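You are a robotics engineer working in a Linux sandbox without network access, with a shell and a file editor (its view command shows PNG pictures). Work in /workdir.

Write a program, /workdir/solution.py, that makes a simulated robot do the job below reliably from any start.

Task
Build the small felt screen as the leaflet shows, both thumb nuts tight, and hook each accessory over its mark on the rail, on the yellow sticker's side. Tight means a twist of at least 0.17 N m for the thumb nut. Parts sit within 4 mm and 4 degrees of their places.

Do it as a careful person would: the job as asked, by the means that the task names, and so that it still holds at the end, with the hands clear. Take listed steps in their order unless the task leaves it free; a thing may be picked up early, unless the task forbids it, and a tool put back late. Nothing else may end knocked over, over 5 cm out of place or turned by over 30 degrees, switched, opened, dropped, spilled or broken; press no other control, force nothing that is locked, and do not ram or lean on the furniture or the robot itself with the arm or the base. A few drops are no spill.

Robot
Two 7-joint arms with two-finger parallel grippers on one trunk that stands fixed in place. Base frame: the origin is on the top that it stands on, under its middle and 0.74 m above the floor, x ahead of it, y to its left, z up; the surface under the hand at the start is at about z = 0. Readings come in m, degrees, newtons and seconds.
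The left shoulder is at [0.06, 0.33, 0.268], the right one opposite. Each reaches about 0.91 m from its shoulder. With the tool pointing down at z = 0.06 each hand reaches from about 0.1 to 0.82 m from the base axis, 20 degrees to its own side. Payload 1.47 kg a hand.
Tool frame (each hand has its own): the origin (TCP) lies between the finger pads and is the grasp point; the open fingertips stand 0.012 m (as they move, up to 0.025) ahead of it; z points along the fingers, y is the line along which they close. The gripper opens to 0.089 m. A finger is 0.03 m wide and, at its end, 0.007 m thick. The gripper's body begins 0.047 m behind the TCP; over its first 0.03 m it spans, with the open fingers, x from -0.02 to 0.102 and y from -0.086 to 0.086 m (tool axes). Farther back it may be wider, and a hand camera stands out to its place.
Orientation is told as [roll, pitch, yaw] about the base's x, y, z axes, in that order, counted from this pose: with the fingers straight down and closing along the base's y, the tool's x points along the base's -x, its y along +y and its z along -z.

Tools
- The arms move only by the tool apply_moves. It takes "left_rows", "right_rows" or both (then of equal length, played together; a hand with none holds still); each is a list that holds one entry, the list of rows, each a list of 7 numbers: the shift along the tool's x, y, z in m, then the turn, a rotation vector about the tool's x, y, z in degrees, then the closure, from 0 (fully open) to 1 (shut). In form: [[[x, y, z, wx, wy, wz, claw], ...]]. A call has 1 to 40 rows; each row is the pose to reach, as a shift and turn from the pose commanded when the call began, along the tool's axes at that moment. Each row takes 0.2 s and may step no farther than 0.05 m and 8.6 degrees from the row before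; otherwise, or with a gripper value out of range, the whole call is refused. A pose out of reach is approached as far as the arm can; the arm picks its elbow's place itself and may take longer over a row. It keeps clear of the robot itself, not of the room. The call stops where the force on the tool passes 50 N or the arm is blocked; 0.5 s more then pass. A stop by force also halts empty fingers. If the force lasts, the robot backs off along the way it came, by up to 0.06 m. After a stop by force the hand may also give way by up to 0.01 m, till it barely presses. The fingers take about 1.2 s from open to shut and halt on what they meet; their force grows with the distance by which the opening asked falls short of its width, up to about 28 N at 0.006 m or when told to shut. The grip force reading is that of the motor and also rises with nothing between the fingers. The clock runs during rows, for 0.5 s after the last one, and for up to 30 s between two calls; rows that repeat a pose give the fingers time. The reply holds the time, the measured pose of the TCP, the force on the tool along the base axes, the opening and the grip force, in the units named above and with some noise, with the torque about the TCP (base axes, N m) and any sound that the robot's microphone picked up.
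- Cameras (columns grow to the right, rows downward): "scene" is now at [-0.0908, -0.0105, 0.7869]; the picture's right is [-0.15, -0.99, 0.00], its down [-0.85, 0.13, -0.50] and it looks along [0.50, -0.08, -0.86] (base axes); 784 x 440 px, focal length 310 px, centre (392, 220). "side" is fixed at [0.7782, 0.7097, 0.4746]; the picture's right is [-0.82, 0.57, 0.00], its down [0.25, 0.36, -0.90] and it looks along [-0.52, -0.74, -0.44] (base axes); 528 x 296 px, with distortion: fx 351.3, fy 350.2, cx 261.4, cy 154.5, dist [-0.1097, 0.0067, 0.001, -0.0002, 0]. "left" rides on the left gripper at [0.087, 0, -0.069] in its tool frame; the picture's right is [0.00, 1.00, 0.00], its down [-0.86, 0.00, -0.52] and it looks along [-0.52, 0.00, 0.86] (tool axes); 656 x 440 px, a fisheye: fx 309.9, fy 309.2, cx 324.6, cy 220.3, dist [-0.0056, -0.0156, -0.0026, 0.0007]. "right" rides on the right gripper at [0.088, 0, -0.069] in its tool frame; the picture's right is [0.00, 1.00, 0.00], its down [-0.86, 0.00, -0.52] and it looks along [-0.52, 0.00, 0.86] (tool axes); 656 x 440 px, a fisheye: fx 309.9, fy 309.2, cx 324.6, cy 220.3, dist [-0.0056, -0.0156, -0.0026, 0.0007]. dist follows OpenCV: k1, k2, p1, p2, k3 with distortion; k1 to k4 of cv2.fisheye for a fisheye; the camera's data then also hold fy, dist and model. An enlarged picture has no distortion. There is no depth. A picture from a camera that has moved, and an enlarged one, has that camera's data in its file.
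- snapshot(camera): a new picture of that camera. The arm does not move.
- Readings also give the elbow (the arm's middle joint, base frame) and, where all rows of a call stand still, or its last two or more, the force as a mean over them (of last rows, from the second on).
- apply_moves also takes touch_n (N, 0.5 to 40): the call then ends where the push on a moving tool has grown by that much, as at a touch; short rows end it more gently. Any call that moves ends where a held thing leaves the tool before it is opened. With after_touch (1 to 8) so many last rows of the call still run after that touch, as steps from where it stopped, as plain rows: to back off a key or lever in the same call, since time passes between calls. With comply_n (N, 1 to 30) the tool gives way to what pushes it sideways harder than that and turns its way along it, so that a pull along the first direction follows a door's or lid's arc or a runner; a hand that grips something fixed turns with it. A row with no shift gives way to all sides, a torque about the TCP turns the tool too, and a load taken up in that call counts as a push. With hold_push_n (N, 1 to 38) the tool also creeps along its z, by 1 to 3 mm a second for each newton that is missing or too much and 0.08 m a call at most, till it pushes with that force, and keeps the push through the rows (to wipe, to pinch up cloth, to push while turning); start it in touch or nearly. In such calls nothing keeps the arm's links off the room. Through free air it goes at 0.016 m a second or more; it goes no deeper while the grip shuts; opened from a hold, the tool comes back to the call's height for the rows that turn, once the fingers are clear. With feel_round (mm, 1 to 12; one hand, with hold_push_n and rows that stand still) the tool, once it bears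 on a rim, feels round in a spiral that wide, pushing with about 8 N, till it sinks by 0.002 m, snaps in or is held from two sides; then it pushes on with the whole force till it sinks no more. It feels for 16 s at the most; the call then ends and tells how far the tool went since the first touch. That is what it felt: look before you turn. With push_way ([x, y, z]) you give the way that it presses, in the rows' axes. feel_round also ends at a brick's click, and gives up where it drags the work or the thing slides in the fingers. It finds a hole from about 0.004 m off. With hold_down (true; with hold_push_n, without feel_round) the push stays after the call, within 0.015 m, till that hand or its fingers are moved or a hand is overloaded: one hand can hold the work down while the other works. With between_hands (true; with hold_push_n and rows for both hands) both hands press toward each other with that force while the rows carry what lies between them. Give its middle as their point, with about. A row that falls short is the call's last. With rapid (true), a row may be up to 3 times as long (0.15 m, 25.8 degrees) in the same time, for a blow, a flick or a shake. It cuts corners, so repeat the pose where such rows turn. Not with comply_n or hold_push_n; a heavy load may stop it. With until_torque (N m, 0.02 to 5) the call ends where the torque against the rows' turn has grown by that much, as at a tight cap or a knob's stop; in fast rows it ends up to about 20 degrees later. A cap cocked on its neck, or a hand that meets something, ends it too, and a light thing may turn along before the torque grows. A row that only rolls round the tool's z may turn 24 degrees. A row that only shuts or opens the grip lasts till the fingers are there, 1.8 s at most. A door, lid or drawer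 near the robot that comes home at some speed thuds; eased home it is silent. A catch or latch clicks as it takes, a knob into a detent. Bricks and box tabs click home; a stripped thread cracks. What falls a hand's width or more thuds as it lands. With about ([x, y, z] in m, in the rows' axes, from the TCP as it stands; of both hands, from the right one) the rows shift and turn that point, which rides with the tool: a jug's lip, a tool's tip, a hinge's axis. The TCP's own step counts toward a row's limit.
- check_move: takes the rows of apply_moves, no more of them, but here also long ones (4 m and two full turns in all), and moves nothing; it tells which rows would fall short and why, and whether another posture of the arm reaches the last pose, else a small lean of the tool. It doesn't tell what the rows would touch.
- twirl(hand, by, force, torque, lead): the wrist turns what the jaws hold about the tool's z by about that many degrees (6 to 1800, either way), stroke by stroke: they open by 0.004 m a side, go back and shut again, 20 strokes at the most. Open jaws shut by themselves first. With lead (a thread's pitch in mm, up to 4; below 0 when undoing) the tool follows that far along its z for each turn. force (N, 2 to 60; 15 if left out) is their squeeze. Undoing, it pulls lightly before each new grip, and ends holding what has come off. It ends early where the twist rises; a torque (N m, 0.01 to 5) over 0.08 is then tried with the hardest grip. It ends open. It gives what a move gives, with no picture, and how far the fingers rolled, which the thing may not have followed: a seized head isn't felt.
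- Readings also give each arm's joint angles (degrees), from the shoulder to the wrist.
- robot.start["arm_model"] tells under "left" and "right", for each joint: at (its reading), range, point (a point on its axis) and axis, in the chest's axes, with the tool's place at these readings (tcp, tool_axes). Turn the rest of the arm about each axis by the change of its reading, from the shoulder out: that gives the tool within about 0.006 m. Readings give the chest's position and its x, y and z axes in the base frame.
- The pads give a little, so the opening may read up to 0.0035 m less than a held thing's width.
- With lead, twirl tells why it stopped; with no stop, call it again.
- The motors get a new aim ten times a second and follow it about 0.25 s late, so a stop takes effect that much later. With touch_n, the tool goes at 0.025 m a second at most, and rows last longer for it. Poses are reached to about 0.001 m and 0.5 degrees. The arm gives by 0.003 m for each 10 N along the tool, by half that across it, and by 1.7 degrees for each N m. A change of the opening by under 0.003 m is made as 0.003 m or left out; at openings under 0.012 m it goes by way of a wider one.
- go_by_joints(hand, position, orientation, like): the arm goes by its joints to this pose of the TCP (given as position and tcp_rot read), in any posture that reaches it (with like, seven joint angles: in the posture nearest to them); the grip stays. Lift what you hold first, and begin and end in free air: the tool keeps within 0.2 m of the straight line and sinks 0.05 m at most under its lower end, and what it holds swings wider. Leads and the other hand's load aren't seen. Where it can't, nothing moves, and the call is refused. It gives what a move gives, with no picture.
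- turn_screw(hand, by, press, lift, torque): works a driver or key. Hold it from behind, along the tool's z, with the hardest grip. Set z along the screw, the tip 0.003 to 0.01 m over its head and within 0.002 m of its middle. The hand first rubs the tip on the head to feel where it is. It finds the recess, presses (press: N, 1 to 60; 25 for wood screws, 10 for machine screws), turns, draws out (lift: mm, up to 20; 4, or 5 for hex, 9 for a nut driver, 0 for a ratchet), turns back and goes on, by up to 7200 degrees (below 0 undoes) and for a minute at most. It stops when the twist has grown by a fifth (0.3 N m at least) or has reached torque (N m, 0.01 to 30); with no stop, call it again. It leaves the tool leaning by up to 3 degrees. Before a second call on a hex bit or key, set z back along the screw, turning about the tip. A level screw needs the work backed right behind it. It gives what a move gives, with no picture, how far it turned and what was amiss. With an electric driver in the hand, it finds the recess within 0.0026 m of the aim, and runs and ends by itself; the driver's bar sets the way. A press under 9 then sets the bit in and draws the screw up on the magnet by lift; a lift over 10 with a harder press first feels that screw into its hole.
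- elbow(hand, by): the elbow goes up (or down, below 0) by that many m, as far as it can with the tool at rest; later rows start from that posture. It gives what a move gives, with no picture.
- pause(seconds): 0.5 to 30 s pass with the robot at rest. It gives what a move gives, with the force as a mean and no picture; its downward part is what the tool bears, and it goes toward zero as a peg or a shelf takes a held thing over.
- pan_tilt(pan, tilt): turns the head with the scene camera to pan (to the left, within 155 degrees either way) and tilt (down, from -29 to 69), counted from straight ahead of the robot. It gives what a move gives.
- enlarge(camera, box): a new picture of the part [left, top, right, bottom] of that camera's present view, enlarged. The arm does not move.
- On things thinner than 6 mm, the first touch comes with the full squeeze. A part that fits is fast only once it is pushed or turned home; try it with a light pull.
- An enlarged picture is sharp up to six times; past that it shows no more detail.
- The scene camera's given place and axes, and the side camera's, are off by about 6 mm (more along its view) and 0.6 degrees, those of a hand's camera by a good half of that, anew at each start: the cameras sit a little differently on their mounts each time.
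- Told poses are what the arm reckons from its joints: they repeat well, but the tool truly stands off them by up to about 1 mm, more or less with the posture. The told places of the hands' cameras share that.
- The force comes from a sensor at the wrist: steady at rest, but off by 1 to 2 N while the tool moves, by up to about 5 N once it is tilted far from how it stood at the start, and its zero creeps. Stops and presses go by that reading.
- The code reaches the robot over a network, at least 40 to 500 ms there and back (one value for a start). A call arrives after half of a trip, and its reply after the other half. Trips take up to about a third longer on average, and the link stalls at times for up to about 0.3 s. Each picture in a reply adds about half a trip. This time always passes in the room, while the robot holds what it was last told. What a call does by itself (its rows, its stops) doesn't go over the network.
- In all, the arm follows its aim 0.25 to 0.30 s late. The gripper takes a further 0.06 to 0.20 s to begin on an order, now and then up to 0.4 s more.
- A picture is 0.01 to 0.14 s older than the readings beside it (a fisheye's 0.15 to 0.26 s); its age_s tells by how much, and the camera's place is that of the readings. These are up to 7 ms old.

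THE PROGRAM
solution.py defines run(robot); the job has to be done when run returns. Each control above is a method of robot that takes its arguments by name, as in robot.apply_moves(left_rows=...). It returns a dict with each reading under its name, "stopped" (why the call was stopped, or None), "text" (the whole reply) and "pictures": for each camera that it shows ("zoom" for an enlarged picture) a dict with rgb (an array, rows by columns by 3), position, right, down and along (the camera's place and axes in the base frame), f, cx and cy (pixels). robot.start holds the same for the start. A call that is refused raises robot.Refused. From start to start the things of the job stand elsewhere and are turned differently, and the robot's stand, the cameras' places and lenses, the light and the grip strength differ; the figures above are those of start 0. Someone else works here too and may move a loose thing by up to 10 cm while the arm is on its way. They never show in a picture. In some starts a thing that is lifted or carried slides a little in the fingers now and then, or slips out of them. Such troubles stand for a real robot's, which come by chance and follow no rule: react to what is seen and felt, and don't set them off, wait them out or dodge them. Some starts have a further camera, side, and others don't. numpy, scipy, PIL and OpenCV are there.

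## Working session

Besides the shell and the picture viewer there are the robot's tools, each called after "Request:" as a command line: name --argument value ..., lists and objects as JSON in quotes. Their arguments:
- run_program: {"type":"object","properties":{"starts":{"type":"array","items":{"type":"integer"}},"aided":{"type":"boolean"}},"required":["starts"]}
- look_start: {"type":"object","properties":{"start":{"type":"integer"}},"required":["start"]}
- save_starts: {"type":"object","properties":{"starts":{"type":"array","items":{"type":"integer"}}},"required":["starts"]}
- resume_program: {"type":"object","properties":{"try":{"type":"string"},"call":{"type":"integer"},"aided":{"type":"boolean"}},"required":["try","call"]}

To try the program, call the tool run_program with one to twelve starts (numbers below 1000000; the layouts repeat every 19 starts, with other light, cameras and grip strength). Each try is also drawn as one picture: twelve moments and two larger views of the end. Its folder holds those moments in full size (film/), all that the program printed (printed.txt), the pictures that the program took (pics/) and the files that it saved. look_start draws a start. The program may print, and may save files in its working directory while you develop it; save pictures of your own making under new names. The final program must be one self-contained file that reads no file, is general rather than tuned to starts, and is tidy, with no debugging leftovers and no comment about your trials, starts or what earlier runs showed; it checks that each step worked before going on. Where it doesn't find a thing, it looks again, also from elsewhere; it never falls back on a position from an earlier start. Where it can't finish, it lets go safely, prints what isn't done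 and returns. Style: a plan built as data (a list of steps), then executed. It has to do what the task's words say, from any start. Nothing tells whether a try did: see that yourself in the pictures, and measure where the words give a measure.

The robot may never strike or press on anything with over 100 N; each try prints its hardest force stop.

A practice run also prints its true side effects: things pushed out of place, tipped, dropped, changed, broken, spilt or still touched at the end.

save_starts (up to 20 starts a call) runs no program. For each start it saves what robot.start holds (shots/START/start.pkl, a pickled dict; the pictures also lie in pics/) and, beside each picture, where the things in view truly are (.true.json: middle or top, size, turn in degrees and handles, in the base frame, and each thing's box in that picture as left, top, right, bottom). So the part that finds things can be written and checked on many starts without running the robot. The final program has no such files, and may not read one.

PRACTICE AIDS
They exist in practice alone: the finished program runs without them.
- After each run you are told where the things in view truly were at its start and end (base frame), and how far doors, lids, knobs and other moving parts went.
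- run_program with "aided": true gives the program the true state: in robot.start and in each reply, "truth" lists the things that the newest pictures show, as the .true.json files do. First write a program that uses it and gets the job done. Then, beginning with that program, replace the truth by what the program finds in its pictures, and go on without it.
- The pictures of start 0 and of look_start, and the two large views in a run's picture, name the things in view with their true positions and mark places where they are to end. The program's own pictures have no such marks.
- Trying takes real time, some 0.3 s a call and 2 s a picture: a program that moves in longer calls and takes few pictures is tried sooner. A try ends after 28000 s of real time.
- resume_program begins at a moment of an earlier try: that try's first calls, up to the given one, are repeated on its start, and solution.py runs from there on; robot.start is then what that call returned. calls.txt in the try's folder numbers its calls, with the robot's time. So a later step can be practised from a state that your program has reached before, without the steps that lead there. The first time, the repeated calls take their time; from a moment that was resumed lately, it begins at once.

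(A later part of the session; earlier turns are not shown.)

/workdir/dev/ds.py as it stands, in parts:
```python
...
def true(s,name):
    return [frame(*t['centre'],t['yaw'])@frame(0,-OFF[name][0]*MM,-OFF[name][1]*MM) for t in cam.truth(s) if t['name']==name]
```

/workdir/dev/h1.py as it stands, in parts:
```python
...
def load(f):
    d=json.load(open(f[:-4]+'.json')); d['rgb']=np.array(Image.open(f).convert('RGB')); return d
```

Request:
run_program --starts '[100,101,102,103,104,105,106,107,108,109,110,111]'

```text
start 100: the program ran to its end; ended at 1630 s after 805 calls; force stops 0; side effects: none; picture: runs/043_start100/film.png
truly, at the start (base frame, m): screen foot middle [0.347, -0.035, 0.016], turned -93.0 degrees; grooved post middle [0.268, -0.439, 0.101], turned -99.0 degrees; grooved post middle [0.337, -0.45, 0.101], turned -99.0 degrees; grey felt panel middle [0.409, -0.367, 0.045], turned -6.0 degrees; blue felt panel middle [0.413, -0.319, 0.045], turned -6.0 degrees; top rail middle [0.435, -0.05, 0.007], turned -90.0 degrees; pen cup middle [0.443, 0.309, 0.047], turned 146.0 degrees; card pocket middle [0.556, 0.295, 0.034], turned -98.0 degrees; clip dish middle [0.107, 0.081, 0.027], turned 132.0 degrees; headset hook middle [0.335, 0.335, 0.037], turned -16.0 degrees; thumb nut middle [0.249, 0.204, 0.011], turned -163.0 degrees; thumb nut middle [0.367, 0.255, 0.011], turned 54.0 degrees; leaflet middle [0.621, 0.007, 0.133], turned -106.0 degrees; panel holder middle [0.411, -0.343, 0.014], turned -96.0 degrees
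truly, at the end (base frame, m): screen foot middle [0.347, -0.035, 0.016], turned -93.0 degrees; grooved post middle [0.35, -0.186, 0.099], turned -94.0 degrees; grooved post middle [0.368, 0.114, 0.099], turned -94.0 degrees; grey felt panel middle [0.359, -0.036, 0.065], turned -93.0 degrees; blue felt panel middle [0.359, -0.035, 0.131], turned -93.0 degrees; top rail middle [0.36, -0.035, 0.172], turned -93.0 degrees; pen cup middle [0.347, 0.062, 0.135], turned -93.0 degrees; card pocket middle [0.348, -0.002, 0.148], turned -93.0 degrees; clip dish middle [0.335, -0.067, 0.155], turned -93.0 degrees; headset hook middle [0.332, -0.131, 0.145], turned -93.0 degrees; thumb nut middle [0.368, 0.114, 0.19], turned -131.0 degrees; thumb nut middle [0.35, -0.186, 0.19], turned 89.0 degrees
card pocket at -32 mm along the foot: the card pocket is not where it was

start 101: the program ran to its end; ended at 1480 s after 894 calls; force stops 0; side effects: none; picture: runs/043_start101/film.png
truly, at the start (base frame, m): screen foot middle [0.231, -0.066, 0.016], turned -98.0 degrees; grooved post middle [0.261, -0.436, 0.101], turned -61.0 degrees; grooved post middle [0.322, -0.402, 0.101], turned -61.0 degrees; grey felt panel middle [0.395, -0.322, 0.045], turned 0.0 degrees; blue felt panel middle [0.395, -0.274, 0.045], turned 0.0 degrees; top rail middle [0.435, -0.098, 0.007], turned -127.0 degrees; pen cup middle [0.29, 0.381, 0.047], turned 19.0 degrees; card pocket middle [0.483, 0.359, 0.034], turned 53.0 degrees; clip dish middle [0.251, 0.268, 0.027], turned -118.0 degrees; headset hook middle [0.445, 0.162, 0.037], turned 175.0 degrees; thumb nut middle [0.36, 0.407, 0.011], turned 75.0 degrees; thumb nut middle [0.435, 0.075, 0.011],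 turned -122.0 degrees; panel holder middle [0.395, -0.298, 0.014], turned -90.0 degrees; leaflet middle [0.664, -0.009, 0.133], turned -89.0 degrees; post holder middle [0.292, -0.419, 0.014], turned -61.0 degrees
truly, at the end (base frame, m): screen foot middle [0.231, -0.066, 0.016], turned -98.0 degrees; grooved post middle [0.222, -0.216, 0.099], turned -99.0 degrees; grooved post middle [0.266, 0.081, 0.099], turned -99.0 degrees; grey felt panel middle [0.244, -0.067, 0.065], turned 82.0 degrees; blue felt panel middle [0.244, -0.067, 0.131], turned 82.0 degrees; top rail middle [0.244, -0.067, 0.172], turned -98.0 degrees; pen cup middle [0.239, 0.029, 0.135], turned -98.0 degrees; card pocket middle [0.234, -0.032, 0.148], turned -98.0 degrees; clip dish middle [0.217, -0.095, 0.155], turned -98.0 degrees; headset hook middle [0.208, -0.159, 0.145], turned -98.0 degrees; thumb nut middle [0.222, -0.215, 0.19], turned 109.0 degrees; thumb nut middle [0.266, 0.081, 0.19], turned 24.0 degrees

start 102: the program ran to its end; ended at 1558 s after 719 calls; force stops 0; side effects: none; picture: runs/043_start102/film.png
truly, at the start (base frame, m): screen foot middle [0.272, -0.054, 0.016], turned 61.0 degrees; grooved post middle [0.251, -0.404, 0.101], turned -105.0 degrees; grooved post middle [0.319, -0.422, 0.101], turned -105.0 degrees; grey felt panel middle [0.462, -0.337, 0.045], turned -3.0 degrees; blue felt panel middle [0.465, -0.289, 0.045], turned -3.0 degrees; top rail middle [0.447, -0.059, 0.007], turned -90.0 degrees; pen cup middle [0.435, 0.181, 0.047], turned 127.0 degrees; card pocket middle [0.306, 0.275, 0.034], turned -137.0 degrees; clip dish middle [0.324, 0.186, 0.027], turned 73.0 degrees; headset hook middle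 [0.579, 0.303, 0.037], turned 98.0 degrees; thumb nut middle [0.496, 0.088, 0.011], turned -137.0 degrees; thumb nut middle [0.402, 0.291, 0.011], turned 83.0 degrees; panel holder middle [0.464, -0.313, 0.014], turned -93.0 degrees; leaflet middle [0.639, -0.04, 0.133], turned -89.0 degrees; post holder middle [0.285, -0.413, 0.014], turned -105.0 degrees
truly, at the end (base frame, m): screen foot middle [0.272, -0.054, 0.016], turned 61.0 degrees; grooved post middle [0.334, 0.083, 0.099], turned 60.0 degrees; grooved post middle [0.189, -0.179, 0.099], turned -120.0 degrees; grey felt panel middle [0.261, -0.048, 0.065], turned 61.0 degrees; blue felt panel middle [0.261, -0.048, 0.131], turned 61.0 degrees; top rail middle [0.26, -0.048, 0.172], turned 61.0 degrees; pen cup middle [0.23, -0.141, 0.135], turned 61.0 degrees; card pocket middle [0.257, -0.082, 0.148], turned 61.0 degrees; clip dish middle [0.296, -0.03, 0.155], turned 61.0 degrees; headset hook middle [0.327, 0.026, 0.145], turned 61.0 degrees; thumb nut middle [0.189, -0.179, 0.19], turned 80.0 degrees; thumb nut middle [0.334, 0.083, 0.19], turned -91.0 degrees

start 103: the program ran to its end; ended at 1514 s after 797 calls; force stops 0; side effects: none; picture: runs/043_start103/film.png
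truly, at the start (base frame, m): screen foot middle [0.189, 0.04, 0.016], turned -99.0 degrees; grooved post middle [0.203, -0.301, 0.101], turned -122.0 degrees; grooved post middle [0.262, -0.339, 0.101], turned -122.0 degrees; grey felt panel middle [0.422, -0.227, 0.045], turned 1.0 degrees; blue felt panel middle [0.421, -0.179, 0.045], turned 1.0 degrees; top rail middle [0.515, 0.093, 0.007], turned 90.0 degrees; pen cup middle [0.337, 0.344, 0.047], turned -148.0 degrees; card pocket middle [0.384, 0.076, 0.034], turned -48.0 degrees; clip dish middle [0.242, 0.392, 0.027], turned -31.0 degrees; headset hook middle [0.359, 0.228, 0.037], turned 62.0 degrees; thumb nut middle [0.491, 0.4, 0.011], turned 89.0 degrees; thumb nut middle [0.334, 0.443, 0.011], turned 35.0 degrees; panel holder middle [0.421, -0.203, 0.014], turned -89.0 degrees; leaflet middle [0.67, 0.089, 0.133], turned -92.0 degrees; post holder middle [0.233, -0.32, 0.014], turned -122.0 degrees
truly, at the end (base frame, m): screen foot middle [0.189, 0.04, 0.016], turned -99.0 degrees; grooved post middle [0.177, -0.11, 0.099], turned -100.0 degrees; grooved post middle [0.225, 0.186, 0.099], turned -100.0 degrees; grey felt panel middle [0.201, 0.038, 0.065], turned 81.0 degrees; blue felt panel middle [0.201, 0.038, 0.131], turned 81.0 degrees; top rail middle [0.201, 0.039, 0.172], turned 81.0 degrees; pen cup middle [0.198, 0.137, 0.135], turned -99.0 degrees; card pocket middle [0.192, 0.073, 0.148], turned -99.0 degrees; clip dish middle [0.174, 0.01, 0.155], turned -99.0 degrees; headset hook middle [0.164, -0.054, 0.145], turned -99.0 degrees; thumb nut middle [0.225, 0.186, 0.19], turned -62.0 degrees; thumb nut middle [0.177, -0.11, 0.19], turned 32.0 degrees

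start 104: the program ran to its end; ended at 1679 s after 1280 calls; force stops 0; side effects: none; picture: runs/043_start104/film.png
truly, at the start (base frame, m): screen foot middle [0.236, -0.055, 0.016], turned -120.0 degrees; grooved post middle [0.355, -0.441, 0.101], turned -114.0 degrees; grooved post middle [0.419, -0.47, 0.101], turned -114.0 degrees; grey felt panel middle [0.392, -0.334, 0.045], turned -10.0 degrees; blue felt panel middle [0.4, -0.287, 0.045], turned -10.0 degrees; top rail middle [0.468, -0.061, 0.007], turned -108.0 degrees; pen cup middle [0.511, 0.343, 0.047], turned 125.0 degrees; card pocket middle [0.27, 0.27, 0.034], turned -33.0 degrees; clip dish middle [0.179, 0.376, 0.027], turned -3.0 degrees; headset hook middle [0.42, 0.193, 0.037], turned -166.0 degrees; thumb nut middle [0.231, 0.172, 0.011], turned -177.0 degrees; thumb nut middle [0.123, 0.191, 0.011], turned -63.0 degrees; panel holder middle [0.396, -0.311, 0.014], turned -100.0 degrees; leaflet middle [0.667, 0.0, 0.133], turned -88.0 degrees; post holder middle [0.387, -0.455, 0.014], turned -114.0 degrees
truly, at the end (base frame, m): screen foot middle [0.236, -0.055, 0.016], turned -120.0 degrees; grooved post middle [0.321, 0.068, 0.099], turned -121.0 degrees; grooved post middle [0.172, -0.191, 0.099], turned -121.0 degrees; grey felt panel middle [0.247, -0.061, 0.065], turned 60.0 degrees; blue felt panel middle [0.247, -0.061, 0.131], turned 60.0 degrees; top rail middle [0.247, -0.061, 0.172], turned -120.0 degrees; pen cup middle [0.279, 0.032, 0.135], turned -120.0 degrees; card pocket middle [0.25, -0.027, 0.148], turned -120.0 degrees; clip dish middle [0.211, -0.078, 0.155], turned -120.0 degrees; headset hook middle [0.18, -0.132, 0.145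], turned -120.0 degrees; thumb nut middle [0.321, 0.068, 0.19], turned -171.0 degrees; thumb nut middle [0.172, -0.191, 0.19], turned -57.0 degrees
rail at +0 mm along the foot: the screen is not where it was

start 105: the program ran to its end; ended at 1478 s after 873 calls; force stops 0; side effects: none; picture: runs/043_start105/film.png
truly, at the start (base frame, m): screen foot middle [0.185, -0.072, 0.016], turned -77.0 degrees; grooved post middle [0.185, -0.389, 0.101], turned -115.0 degrees; grooved post middle [0.248, -0.419, 0.101], turned -115.0 degrees; grey felt panel middle [0.395, -0.329, 0.045], turned 0.0 degrees; blue felt panel middle [0.395, -0.281, 0.045], turned 0.0 degrees; top rail middle [0.378, -0.037, 0.007], turned -96.0 degrees; pen cup middle [0.322, 0.187, 0.047], turned 148.0 degrees; card pocket middle [0.185, 0.162, 0.034], turned 110.0 degrees; clip dish middle [0.454, 0.195, 0.027], turned -55.0 degrees; headset hook middle [0.461, 0.061, 0.037], turned -13.0 degrees; thumb nut middle [0.472, -0.068, 0.011], turned -25.0 degrees; thumb nut middle [0.21, 0.401, 0.011], turned -89.0 degrees; panel holder middle [0.395, -0.305, 0.014], turned -90.0 degrees; leaflet middle [0.663, 0.003, 0.133], turned -89.0 degrees; post holder middle [0.217, -0.404, 0.014], turned -115.0 degrees
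truly, at the end (base frame, m): screen foot middle [0.185, -0.072, 0.016], turned -77.0 degrees; grooved post middle [0.23, -0.216, 0.099], turned -78.0 degrees; grooved post middle [0.164, 0.077, 0.099], turned -78.0 degrees; grey felt panel middle [0.197, -0.07, 0.065], turned -77.0 degrees; blue felt panel middle [0.197, -0.069, 0.131], turned -77.0 degrees; top rail middle [0.197, -0.07, 0.172], turned -77.0 degrees; pen cup middle [0.157, 0.021, 0.135], turned -77.0 degrees; card pocket middle [0.176, -0.04, 0.148], turned -77.0 degrees; clip dish middle [0.183, -0.108, 0.155], turned -77.0 degrees; headset hook middle [0.197, -0.169, 0.145], turned -77.0 degrees; thumb nut middle [0.164, 0.077, 0.19], turned -158.0 degrees; thumb nut middle [0.23, -0.216, 0.19], turned -130.0 degrees
post at -150 mm along the foot: the first post slipped out of the fingers

start 106: the program ran to its end; ended at 1644 s after 860 calls; force stops 0; side effects: none; picture: runs/043_start106/film.png
truly, at the start (base frame, m): screen foot middle [0.371, -0.044, 0.016], turned -91.0 degrees; grooved post middle [0.227, -0.447, 0.101], turned -56.0 degrees; grooved post middle [0.285, -0.407, 0.101], turned -56.0 degrees; grey felt panel middle [0.502, -0.338, 0.045], turned 22.0 degrees; blue felt panel middle [0.484, -0.294, 0.045], turned 22.0 degrees; top rail middle [0.499, 0.052, 0.007], turned 81.0 degrees; pen cup middle [0.214, 0.353, 0.047], turned -88.0 degrees; card pocket middle [0.342, 0.219, 0.034], turned 137.0 degrees; clip dish middle [0.517, 0.292, 0.027], turned -123.0 degrees; headset hook middle [0.228, -0.096, 0.037], turned -123.0 degrees; thumb nut middle [0.086, 0.129, 0.011], turned -158.0 degrees; thumb nut middle [0.325, 0.305,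 0.011], turned -59.0 degrees; leaflet middle [0.656, 0.007, 0.133], turned -89.0 degrees; panel holder middle [0.493, -0.316, 0.014], turned -68.0 degrees; post holder middle [0.256, -0.427, 0.014], turned -56.0 degrees
truly, at the end (base frame, m): screen foot middle [0.371, -0.044, 0.016], turned -91.0 degrees; grooved post middle [0.38, -0.194, 0.099], turned -92.0 degrees; grooved post middle [0.387, 0.106, 0.099], turned -92.0 degrees; grey felt panel middle [0.383, -0.044, 0.065], turned -91.0 degrees; blue felt panel middle [0.383, -0.044, 0.131], turned -91.0 degrees; top rail middle [0.384, -0.044, 0.172], turned -91.0 degrees; pen cup middle [0.367, 0.053, 0.135], turned -91.0 degrees; card pocket middle [0.37, -0.012, 0.148], turned -91.0 degrees; clip dish middle [0.36, -0.075, 0.155], turned -91.0 degrees; headset hook middle [0.359, -0.14, 0.145], turned -91.0 degrees; thumb nut middle [0.38, -0.194, 0.19], turned -125.0 degrees; thumb nut middle [0.387, 0.106, 0.19], turned 65.0 degrees
pen cup at -96 mm along the foot: the pen cup slipped out of the fingers

start 107: the program ran to its end; ended at 1727 s after 1082 calls; force stops 0; side effects: none; picture: runs/043_start107/film.png
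truly, at the start (base frame, m): screen foot middle [0.18, -0.012, 0.016], turned -97.0 degrees; grooved post middle [0.428, -0.372, 0.101], turned -114.0 degrees; grooved post middle [0.492, -0.401, 0.101], turned -114.0 degrees; grey felt panel middle [0.363, -0.269, 0.045], turned -2.0 degrees; blue felt panel middle [0.365, -0.221, 0.045], turned -2.0 degrees; top rail middle [0.371, -0.012, 0.007], turned -92.0 degrees; pen cup middle [0.281, 0.227, 0.047], turned -44.0 degrees; card pocket middle [0.394, 0.224, 0.034], turned 70.0 degrees; clip dish middle [0.335, 0.328, 0.027], turned 123.0 degrees; headset hook middle [0.499, 0.341, 0.037], turned -12.0 degrees; thumb nut middle [0.204, 0.234, 0.011], turned -122.0 degrees; thumb nut middle [0.483, 0.088, 0.011], turned 69.0 degrees; panel holder middle [0.364, -0.245, 0.014], turned -92.0 degrees; leaflet middle [0.67, -0.061, 0.133], turned -92.0 degrees; post holder middle [0.46, -0.387, 0.014], turned -114.0 degrees
truly, at the end (base frame, m): screen foot middle [0.18, -0.012, 0.016], turned -97.0 degrees; grooved post middle [0.21, 0.135, 0.099], turned -98.0 degrees; grooved post middle [0.174, -0.163, 0.099], turned -98.0 degrees; grey felt panel middle [0.192, -0.014, 0.065], turned 83.0 degrees; blue felt panel middle [0.192, -0.014, 0.131], turned 83.0 degrees; top rail middle [0.192, -0.015, 0.172], turned 83.0 degrees; pen cup middle [0.184, 0.082, 0.135], turned -97.0 degrees; card pocket middle [0.181, 0.018, 0.148], turned -97.0 degrees; clip dish middle [0.166, -0.043, 0.155], turned -97.0 degrees; headset hook middle [0.158, -0.107, 0.145], turned -97.0 degrees; thumb nut middle [0.174, -0.163, 0.19], turned -86.0 degrees; thumb nut middle [0.21, 0.135, 0.19], turned -84.0 degrees
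headset hook at +96 mm along the foot: the left hand fell short (out of reach)
headset hook at +96 mm along the foot: the left hand fell short (out of reach)

start 108: the program ran to its end; ended at 1467 s after 866 calls; force stops 0; side effects: none; picture: runs/043_start108/film.png
truly, at the start (base frame, m): screen foot middle [0.317, -0.036, 0.016], turned 97.0 degrees; grooved post middle [0.374, -0.406, 0.101], turned -111.0 degrees; grooved post middle [0.439, -0.431, 0.101], turned -111.0 degrees; grey felt panel middle [0.339, -0.303, 0.045], turned 0.0 degrees; blue felt panel middle [0.339, -0.255, 0.045], turned 0.0 degrees; top rail middle [0.149, -0.011, 0.007], turned 78.0 degrees; pen cup middle [0.33, 0.33, 0.047], turned -125.0 degrees; card pocket middle [0.444, -0.019, 0.034], turned 168.0 degrees; clip dish middle [0.21, 0.245, 0.027], turned 39.0 degrees; headset hook middle [0.224, 0.379, 0.037], turned -147.0 degrees; thumb nut middle [0.433, 0.246, 0.011], turned -155.0 degrees; thumb nut middle [0.329, 0.251, 0.011], turned 150.0 degrees; leaflet middle [0.654, 0.002, 0.133], turned -90.0 degrees; panel holder middle [0.339, -0.279, 0.014], turned -90.0 degrees; post holder middle [0.406, -0.418, 0.014], turned -111.0 degrees
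truly, at the end (base frame, m): screen foot middle [0.317, -0.036, 0.016], turned 97.0 degrees; grooved post middle [0.287, 0.111, 0.099], turned 96.0 degrees; grooved post middle [0.322, -0.187, 0.099], turned -84.0 degrees; grey felt panel middle [0.304, -0.038, 0.065], turned 97.0 degrees; blue felt panel middle [0.305, -0.038, 0.131], turned 97.0 degrees; top rail middle [0.304, -0.039, 0.172], turned -83.0 degrees; pen cup middle [0.334, -0.132, 0.135], turned 97.0 degrees; card pocket middle [0.322, -0.069, 0.148], turned 97.0 degrees; clip dish middle [0.323, -0.003, 0.155], turned 97.0 degrees; headset hook middle [0.315, 0.059, 0.145], turned 97.0 degrees; thumb nut middle [0.322, -0.187, 0.19], turned 62.0 degrees; thumb nut middle [0.287, 0.111, 0.19], turned -46.0 degrees

start 109: the program ran to its end; ended at 1774 s after 933 calls; force stops 0; side effects: none; picture: runs/043_start109/film.png
truly, at the start (base frame, m): screen foot middle [0.313, -0.111, 0.016], turned -94.0 degrees; grooved post middle [0.228, -0.543, 0.101], turned -95.0 degrees; grooved post middle [0.298, -0.549, 0.101], turned -95.0 degrees; grey felt panel middle [0.297, -0.461, 0.045], turned -12.0 degrees; blue felt panel middle [0.307, -0.414, 0.045], turned -12.0 degrees; top rail middle [0.457, -0.132, 0.007], turned -76.0 degrees; pen cup middle [0.181, 0.286, 0.047], turned 136.0 degrees; card pocket middle [0.47, 0.302, 0.034], turned 88.0 degrees; clip dish middle [0.372, 0.255, 0.027], turned 66.0 degrees; headset hook middle [0.299, 0.141, 0.037], turned -34.0 degrees; thumb nut middle [0.176, -0.036, 0.011], turned 47.0 degrees; thumb nut middle [0.171, 0.197, 0.011], turned -97.0 degrees; panel holder middle [0.302, -0.437, 0.014], turned -102.0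 degrees; leaflet middle [0.643, 0.0, 0.133], turned -86.0 degrees; post holder middle [0.263, -0.546, 0.014], turned -95.0 degrees
truly, at the end (base frame, m): screen foot middle [0.313, -0.111, 0.016], turned -94.0 degrees; grooved post middle [0.316, -0.261, 0.099], turned 85.0 degrees; grooved post middle [0.335, 0.038, 0.099], turned 86.0 degrees; grey felt panel middle [0.326, -0.111, 0.065], turned -94.0 degrees; blue felt panel middle [0.325, -0.111, 0.131], turned -94.0 degrees; top rail middle [0.325, -0.111, 0.172], turned 87.0 degrees; pen cup middle [0.313, -0.013, 0.135], turned -93.0 degrees; card pocket middle [0.313, -0.077, 0.148], turned -93.0 degrees; clip dish middle [0.301, -0.142, 0.155], turned -93.0 degrees; headset hook middle [0.297, -0.207, 0.145], turned -93.0 degrees; thumb nut middle [0.335, 0.038, 0.19], turned 79.0 degrees; thumb nut middle [0.316, -0.261, 0.19], turned -61.0 degrees; post holder middle [0.263, -0.546, 0.014], turned -96.0 degrees

start 110: the program ran to its end; ended at 1865 s after 863 calls; force stops 0; side effects: none; picture: runs/043_start110/film.png
truly, at the start (base frame, m): screen foot middle [0.302, -0.213, 0.016], turned -86.0 degrees; grooved post middle [0.241, -0.636, 0.101], turned -107.0 degrees; grooved post middle [0.308, -0.657, 0.101], turned -107.0 degrees; grey felt panel middle [0.445, -0.531, 0.045], turned -4.0 degrees; blue felt panel middle [0.449, -0.484, 0.045], turned -4.0 degrees; top rail middle [0.422, -0.258, 0.007], turned -90.0 degrees; pen cup middle [0.421, 0.029, 0.047], turned -170.0 degrees; card pocket middle [0.487, -0.065, 0.034], turned -42.0 degrees; clip dish middle [0.092, -0.147, 0.027], turned 128.0 degrees; headset hook middle [0.151, 0.059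, 0.037], turned -135.0 degrees; thumb nut middle [0.334, 0.009, 0.011], turned 118.0 degrees; thumb nut middle [0.398, -0.045, 0.011], turned 14.0 degrees; leaflet middle [0.672, -0.235, 0.133], turned -90.0 degrees; panel holder middle [0.447, -0.508, 0.014], turned -94.0 degrees; post holder middle [0.275, -0.647, 0.014], turned -107.0 degrees
truly, at the end (base frame, m): screen foot middle [0.302, -0.213, 0.016], turned -86.0 degrees; grooved post middle [0.303, -0.063, 0.099], turned -86.0 degrees; grooved post middle [0.326, -0.362, 0.099], turned -86.0 degrees; grey felt panel middle [0.315, -0.213, 0.065], turned 94.0 degrees; blue felt panel middle [0.315, -0.212, 0.131], turned -86.0 degrees; top rail middle [0.315, -0.212, 0.172], turned 95.0 degrees; pen cup middle [0.289, -0.119, 0.135], turned -85.0 degrees; card pocket middle [0.298, -0.183, 0.148], turned -85.0 degrees; clip dish middle [0.295, -0.245, 0.155], turned -85.0 degrees; headset hook middle [0.3, -0.31, 0.145], turned -85.0 degrees; thumb nut middle [0.303, -0.063, 0.19], turned -20.0 degrees; thumb nut middle [0.326, -0.362, 0.19], turned 7.0 degrees; post holder middle [0.275, -0.647, 0.014], turned -107.0 degrees

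start 111: the program ran to its end; ended at 1593 s after 811 calls; force stops 0; side effects: none; picture: runs/043_start111/film.png
truly, at the start (base frame, m): screen foot middle [0.32, 0.018, 0.016], turned -88.0 degrees; grooved post middle [0.392, -0.386, 0.101], turned -58.0 degrees; grooved post middle [0.451, -0.349, 0.101], turned -58.0 degrees; grey felt panel middle [0.33, -0.256, 0.045], turned 8.0 degrees; blue felt panel middle [0.324, -0.209, 0.045], turned 8.0 degrees; top rail middle [0.415, 0.092, 0.007], turned -89.0 degrees; pen cup middle [0.406, 0.483, 0.047], turned -101.0 degrees; card pocket middle [0.246, 0.327, 0.034], turned -58.0 degrees; clip dish middle [0.433, 0.355, 0.027], turned -70.0 degrees; headset hook middle [0.572, 0.337, 0.037], turned -17.0 degrees; thumb nut middle [0.154, -0.045, 0.011], turned 75.0 degrees; thumb nut middle [0.223, -0.104, 0.011], turned -126.0 degrees; leaflet middle [0.584, 0.013, 0.133], turned -89.0 degrees; panel holder middle [0.327, -0.232, 0.014], turned -82.0 degrees
truly, at the end (base frame, m): screen foot middle [0.32, 0.018, 0.016], turned -88.0 degrees; grooved post middle [0.327, 0.169, 0.099], turned -89.0 degrees; grooved post middle [0.338, -0.131, 0.099], turned -89.0 degrees; grey felt panel middle [0.333, 0.019, 0.065], turned -88.0 degrees; blue felt panel middle [0.333, 0.019, 0.131], turned -88.0 degrees; top rail middle [0.333, 0.019, 0.172], turned 92.0 degrees; pen cup middle [0.31, 0.115, 0.135], turned -88.0 degrees; card pocket middle [0.317, 0.05, 0.148], turned -88.0 degrees; clip dish middle [0.311, -0.015, 0.155], turned -88.0 degrees; headset hook middle [0.314, -0.078, 0.145], turned -88.0 degrees; thumb nut middle [0.338, -0.132, 0.19], turned -33.0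 degrees; thumb nut middle [0.327, 0.169, 0.19], turned 125.0 degrees
```

```bash
cd /workdir; cp solution.py dev/final_v5.py; cat > dev/ev.py <<'E'
# usage: lines "start  footx footy yaw  railx raily  cupx cupy  pocketx pockety  dishx dishy  hookx hooky  nut1x nut1y nut2x nut2y" (mm)
import sys,numpy as np
for l in sys.stdin:
    v=list(map(float,l.split()))
    if not v: continue
    f=np.array(v[1:3]); p=np.array(v[4:]).reshape(-1,2)
    d=p[-1]-p[-2]; a=np.degrees(np.arctan2(d[1],d[0])); a+=180*round((v[3]-a)/180)
    a=np.radians(np.clip(a,v[3]-.5,v[3]+.5)); R=np.array([[np.cos(a),-np.sin(a)],[np.sin(a),np.cos(a)]])
    q=(p-f)@R; want=np.array([(0,12.5),(-96,-8),(-32,-3),(32,-11),(96,-11.5),(150*np.sign(q[-2,0]),12.5),(150*np.sign(q[-1,0]),12.5)])
    e=q-want; print(int(v[0]),'max %.1f'%np.linalg.norm(e,axis=1).max(),' '.join('%s %.1f,%.1f'%(n,*x) for n,x in zip('rail cup pocket dish hook nut nut'.split(),e)))
E
python3 dev/ev.py <<'E'
100 347 -35 -93 360 -35 347 62 348 -2 335 -67 332 -131 368 114 350 -186
101 231 -66 -98 244 -67 239 29 234 -32 217 -95 208 -159 222 -215 266 81
102 272 -54 61 260 -48 230 -141 257 -82 296 -30 327 26 189 -179 334 83
103 189 40 -99 201 39 198 137 192 73 174 10 164 -54 225 186 177 -110
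104 236 -55 -120 247 -61 279 32 250 -27 211 -78 180 -132 321 68 172 -191
105 185 -72 -77 197 -70 157 21 176 -40 183 -108 197 -169 164 77 230 -216
106 371 -44 -91 384 -44 367 53 370 -12 360 -75 359 -140 380 -194 387 106
107 180 -12 -97 192 -15 184 82 181 18 166 -43 158 -107 174 -163 210 135
108 317 -36 97 304 -39 334 -132 322 -69 323 -3 315 59 322 -187 287 111
109 313 -111 -94 325 -111 313 -13 313 -77 301 -142 297 -207 335 38 316 -261
110 302 -213 -86 315 -212 289 -119 298 -183 295 -245 300 -310 303 -63 326 -362
111 320 18 -88 333 19 310 115 317 50 311 -15 314 -78 338 -132 327 169
E
```

```text
100 max 2.4 rail -0.8,0.5 cup -0.8,2.2 pocket -1.0,2.0 dish 0.7,0.9 hook 0.7,2.3 nut 0.0,-0.5 nut 0.5,-0.5
101 max 2.5 rail -0.9,0.5 cup 0.9,1.9 pocket -2.1,1.0 dish -1.3,1.4 hook -0.6,2.4 nut -1.3,0.5 nut -0.5,0.5
102 max 2.7 rail -0.6,0.9 cup -0.5,2.6 pocket 0.2,2.6 dish 0.6,1.6 hook 0.6,2.1 nut 0.4,-0.4 nut -0.1,-0.4
103 max 2.0 rail -0.9,-0.5 cup -1.2,1.4 pocket -1.1,0.7 dish 0.0,1.0 hook 0.8,1.9 nut 0.1,-0.3 nut -0.0,-0.3
104 max 2.1 rail -0.3,0.0 cup -0.9,1.9 pocket 0.7,1.2 dish 0.4,0.8 hook -1.3,1.4 nut 1.0,-0.2 nut -0.2,-0.2
105 max 2.9 rail 0.7,-0.4 cup -0.9,1.1 pocket -1.2,1.3 dish 2.7,1.1 hook 1.3,1.9 nut 0.0,-0.2 nut 0.4,-0.2
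106 max 1.9 rail -0.3,0.5 cup -0.9,1.7 pocket 0.0,1.3 dish -0.8,0.7 hook 0.3,1.7 nut -0.3,-0.0 nut -0.3,-0.0
107 max 2.3 rail 1.5,-0.2 cup 2.2,0.7 pocket 2.1,0.4 dish 0.5,0.8 hook 1.0,1.1 nut 0.6,-0.3 nut 0.5,-0.3
108 max 2.8 rail -1.5,0.8 cup -1.3,2.3 pocket -1.4,1.9 dish 0.1,1.2 hook -1.4,2.4 nut -0.6,0.1 nut -0.5,0.1
109 max 2.5 rail -0.8,-0.5 cup -1.8,1.8 pocket -1.9,0.8 dish -0.3,1.0 hook 0.8,1.6 nut -0.1,0.0 nut -0.5,0.0
110 max 2.6 rail -0.0,0.5 cup 1.3,2.2 pocket 1.8,1.3 dish -0.6,1.6 hook 0.6,2.1 nut 0.5,0.0 nut 0.4,0.0
111 max 2.0 rail -0.5,0.5 cup -1.3,1.5 pocket -0.1,1.2 dish 0.6,0.8 hook -0.3,2.0 nut 0.6,0.0 nut -0.6,0.0
```

View /workdir/runs/043_start104/film.png

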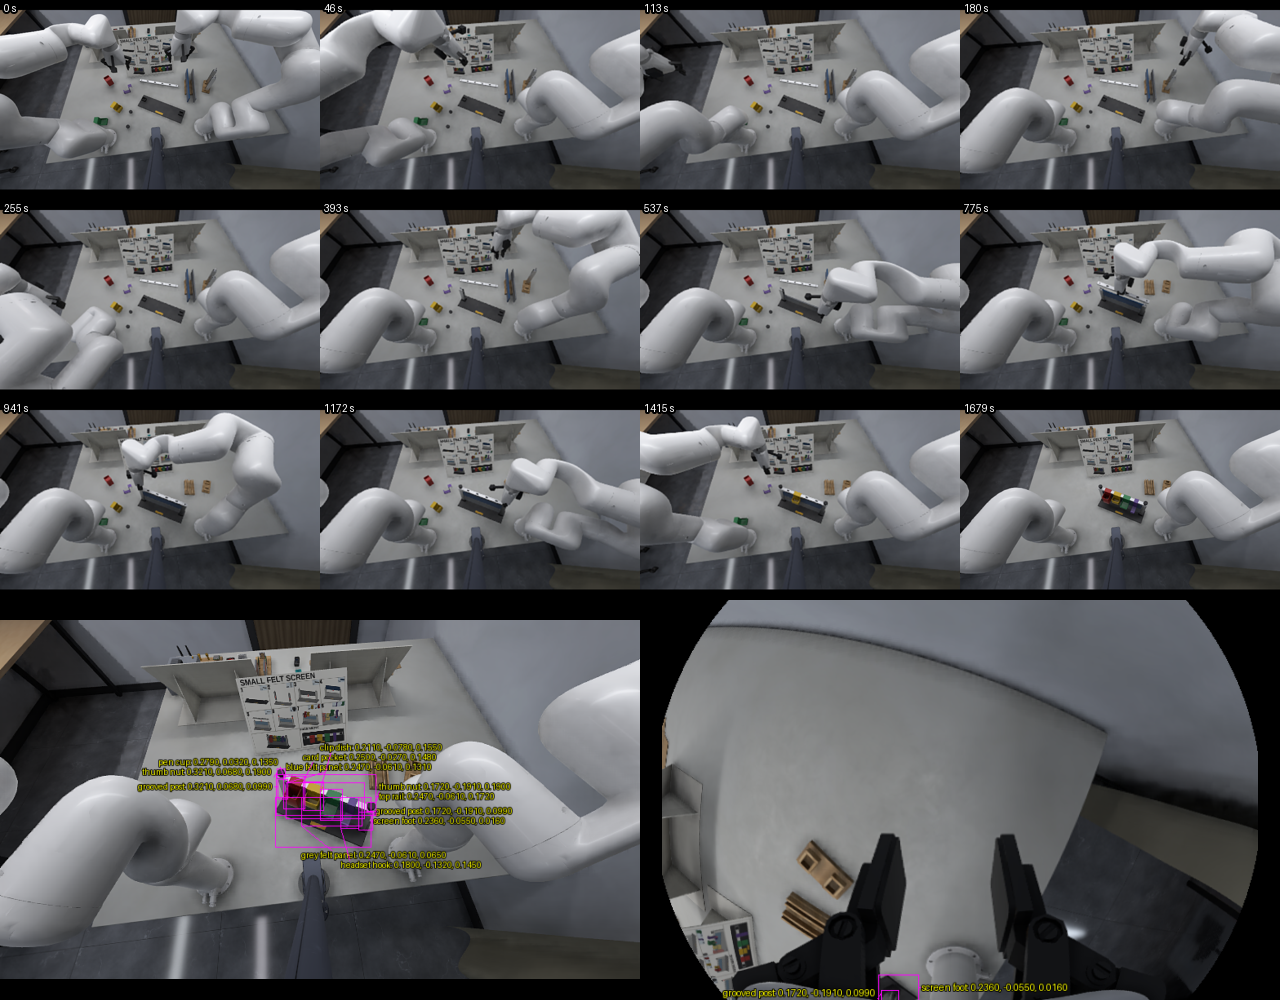

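```bash
cd /workdir; grep -h "^EVAL" runs/0{35,36,40,41}*/log.txt | grep -oE "(cup|pocket|dish|hook|rail) [-0-9,]+ y[-0-9]+ t[0-9]+" | awk '{print $1,$4}' | sort | uniq -c; grep -h "^CONFIRM" runs/04[01]*/log.txt | grep -E "dish|cup|pocket|hook" | awk '{print $3, $10}' | tr -d '|' | python3 -c "
import sys,collections,numpy as np
d=collections.defaultdict(list)
for l in sys.stdin:
    a=l.split()
    if len(a)>1: d[a[0]].append(float(a[1]))
for k,v in d.items(): print(k,len(v),np.round(np.percentile(v,[5,25,50,75,95]),2))
"; python3 - <<'E'
import json
d=json.load(open('/workdir/shots/0/pics/000_scene.true.json'))
print([t for t in (d if isinstance(d,list) else d['things']) if 'dish' in t['name']]); print(d.keys() if isinstance(d,dict) else '')
E
```

```text
      1 cup t0
      5 cup t3
     20 cup t4
      1 dish t0
      4 dish t3
     21 dish t4
      1 hook t0
      3 hook t3
     22 hook t4
      1 pocket t0
     23 pocket t3
      2 pocket t4
     25 rail t0
      1 rail t3
pocket 21 [3.7  3.81 3.94 4.04 4.21]
cup 21 [4.29 4.68 4.91 5.17 5.4 ]
hook 21 [-0.12  0.27  2.89  3.12  3.33]
dish 22 [3.06 3.65 3.78 3.91 4.07]
[{'name': 'clip dish', 'centre': [0.216, 0.302, 0.027], 'size': [0.048, 0.074, 0.053], 'yaw': -62.0, 'tilt': 0, 'foot_top_z': [0.0, 0.053], 'box': [234, 262, 270, 301]}]
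dict_keys(['time_s', 'things'])
```

```bash
cd /workdir/runs/043_start104; awk '$2>690 && $2<960 {print $1,$2,$4}' calls.txt | awk '{if($3!=p){printf "\n%s %s %s",$1,$2,$3; n=1} else printf "+"; p=$3}' | grep -vE "apply_moves|go_by" | tr '\n' ';' | cut -c1-1500; echo; python3 - <<'E'
import json,glob,os
for f in sorted(glob.glob('pics/*.json')):
    d=json.load(open(f)); t=d.get('time_s',d.get('t'))
    if f==sorted(glob.glob('pics/*.json'))[5]: print(d.keys())
E
ls pics | wc -l
```

```text
;491 715.6 snapshot;494 719.1 snapshot;497 722.4 snapshot;501 730.3 snapshot;505 739.5 snapshot;508 743.6 snapshot;513 753.2 enlarge;518 758.0 enlarge;523 763.6 enlarge;533 776.9 enlarge+;535 777.0 snapshot;561 823.5 enlarge;566 828.3 enlarge;567 828.3 snapshot;568 829.8 check_move+;575 836.9 check_move+++++;589 849.3 enlarge;593 852.4 enlarge;604 867.5 enlarge;605 867.6 snapshot;607 870.1 enlarge;608 870.2 snapshot;612 941.0 twirl;

dict_keys(['position', 'right', 'down', 'along', 'f', 'cx', 'cy', 'fy', 'dist', 'model', 'age_s'])
328
```

```bash
cd /workdir/runs/043_start104; grep -nE "enlarge|snapshot" calls.txt | awk '{print NR, $1, $2, $4}' | awk '$3>700 && $3<870' | tr '\n' ';'; python3 - <<'E'
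import json,glob,os,numpy as np
for f in sorted(glob.glob('pics/*.json')):
    d=json.load(open(f)); n=int(os.path.basename(f)[:3])
    if 150<n<235: print(os.path.basename(f)[:-5],np.round(d['position'],3).tolist(),end='; ')
E
ls pics | sed -n '1~2p' | tr '\n' ' ' | cut -c1-2200
```

```text
85 491:491 715.6 snapshot;86 494:494 719.1 snapshot;87 497:497 722.4 snapshot;88 501:501 730.3 snapshot;89 505:505 739.5 snapshot;90 508:508 743.6 snapshot;91 513:513 753.2 enlarge;92 518:518 758.0 enlarge;93 523:523 763.6 enlarge;94 533:533 776.9 enlarge;95 534:534 777.0 enlarge;96 535:535 777.0 snapshot;97 561:561 823.5 enlarge;98 566:566 828.3 enlarge;99 567:567 828.3 snapshot;100 589:589 849.3 enlarge;101 593:593 852.4 enlarge;102 604:604 867.5 enlarge;103 605:605 867.6 snapshot;151_right [0.497, 0.027, 0.324]; 157_right [0.343, -0.118, 0.307]; 161_right [0.54, -0.182, 0.308]; 170_left [0.564, 0.271, 0.343]; 173_zoom [0.479, 0.215, 0.328]; 178_zoom [0.639, 0.33, 0.328]; 184_left [0.198, 0.317, 0.336]; 187_zoom [0.254, 0.401, 0.321]; 190_zoom [0.127, 0.231, 0.357]; 194_left [0.184, 0.377, 0.345]; 197_zoom [0.099, 0.484, 0.316]; 205_zoom [0.18, 0.276, 0.33]; 210_left [0.509, 0.222, 0.337]; 213_zoom [0.527, 0.116, 0.323]; 216_zoom [0.48, 0.307, 0.323]; 228_zoom [0.235, 0.186, 0.362]; 234_zoom [0.197, 0.258, 0.324]; 000_left.json 000_right.json 000_scene.json 000_side.json 017_right.json 022_right.json 027_right.json 038_left.json 042_left.json 047_left.json 051_zoom.json 058_zoom.json 063_zoom.json 068_zoom.json 073_zoom.json 087_zoom.json 095_zoom.json 1017_zoom.json 1020_zoom.json 102_zoom.json 1050_zoom.json 1051_right.json 1053_zoom.json 1054_right.json 1058_right.json 1074_zoom.json 1075_right.json 1091_zoom.json 1095_zoom.json 1107_zoom.json 1108_left.json 1112_zoom.json 1113_left.json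 1122_zoom.json 1123_left.json 1129_zoom.json 112_zoom.json 1132_zoom.json 1142_zoom.json 1143_left.json 1146_zoom.json 1147_left.json 1156_zoom.json 1157_left.json 1175_zoom.json 1178_zoom.json 117_zoom.json 1191_zoom.json 1192_right.json 1194_zoom.json 1195_right.json 1204_zoom.json 1205_right.json 124_right.json 1257_zoom.json 1261_zoom.json 1274_left.json 127_right.json 1290_right.json 1294_zoom.json 1297_zoom.json 1308_zoom.json 1311_zoom.json 1320_zoom.json 1321_left.json 1323_zoom.json 1324_left.json 132_right.json 1335_zoom.json 1336_left.json 138_right.json 141_zoom.json 145_zoom.json 151_right.json 157_right.json 161_right.json 170_left.json 173_zoom.json 178_zoom.json 184_left.json 187_zoom.json 190_zoom.json 194_left.json 197_zoom.json 205_zoom.json 210_left.json 213_zoom.json 216_zoom.json 228_zoom.json 234_zoom.json 237_zoom.json 249_zoom.json 252_zoom.json 255_zoom.json 266_zoom.json 269_zoom.json 283_zoom.json 284_right.json 287_zoom.json 288_right.json 299_zoom.json 300_right.json 320_zoom.json 323_zoom.json 335_zoom.json 336_right.json 339_zoom.json 340_right.json 348_zoom.json 349_right.json 353_zoom.json 359_zoom.json 362_zoom.json 374_zoom.json 375_zoom.json 376_right.json 410_zoom.json 415_zoom.json 416_right.json 424_zoom.json 430_zoom.json 433_zoom.json 445_zoom.json 446_zoom.json 447_right.json 476_zoom.json 481_zoom.json 482_right.json 496_zoom.json 499_zoom.json 503_zoom.json 515_zoom.json 516_zoom.json 517_left.json 522_left.json 539_right.json 542_right.json 545_right.json 549_right.json 554_right.json 557_right.json 562_zoom.json 567_zoom.json 572_zoom.json 583_zoom.json 584_zoom.json 585_right.json 612_zoom.json 617_zoom.json 618_right.json 640_zoom.json 6
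```

```bash
cd /workdir/runs/043_start104/pics; python3 - <<'E'
import cv2,numpy as np
names='503_zoom 515_zoom 516_zoom 517_left 522_left 539_right 542_right 545_right'.split()
ims=[cv2.resize(cv2.imread(n+'.png'),(400,300)) for n in names]
ims=[(255*(i/255)**.7).astype(np.uint8) for i in ims]
cv2.imwrite('/workdir/dev/t.png',np.vstack([np.hstack(ims[:4]),np.hstack(ims[4:])]))
E
```

```text
(no output)
```

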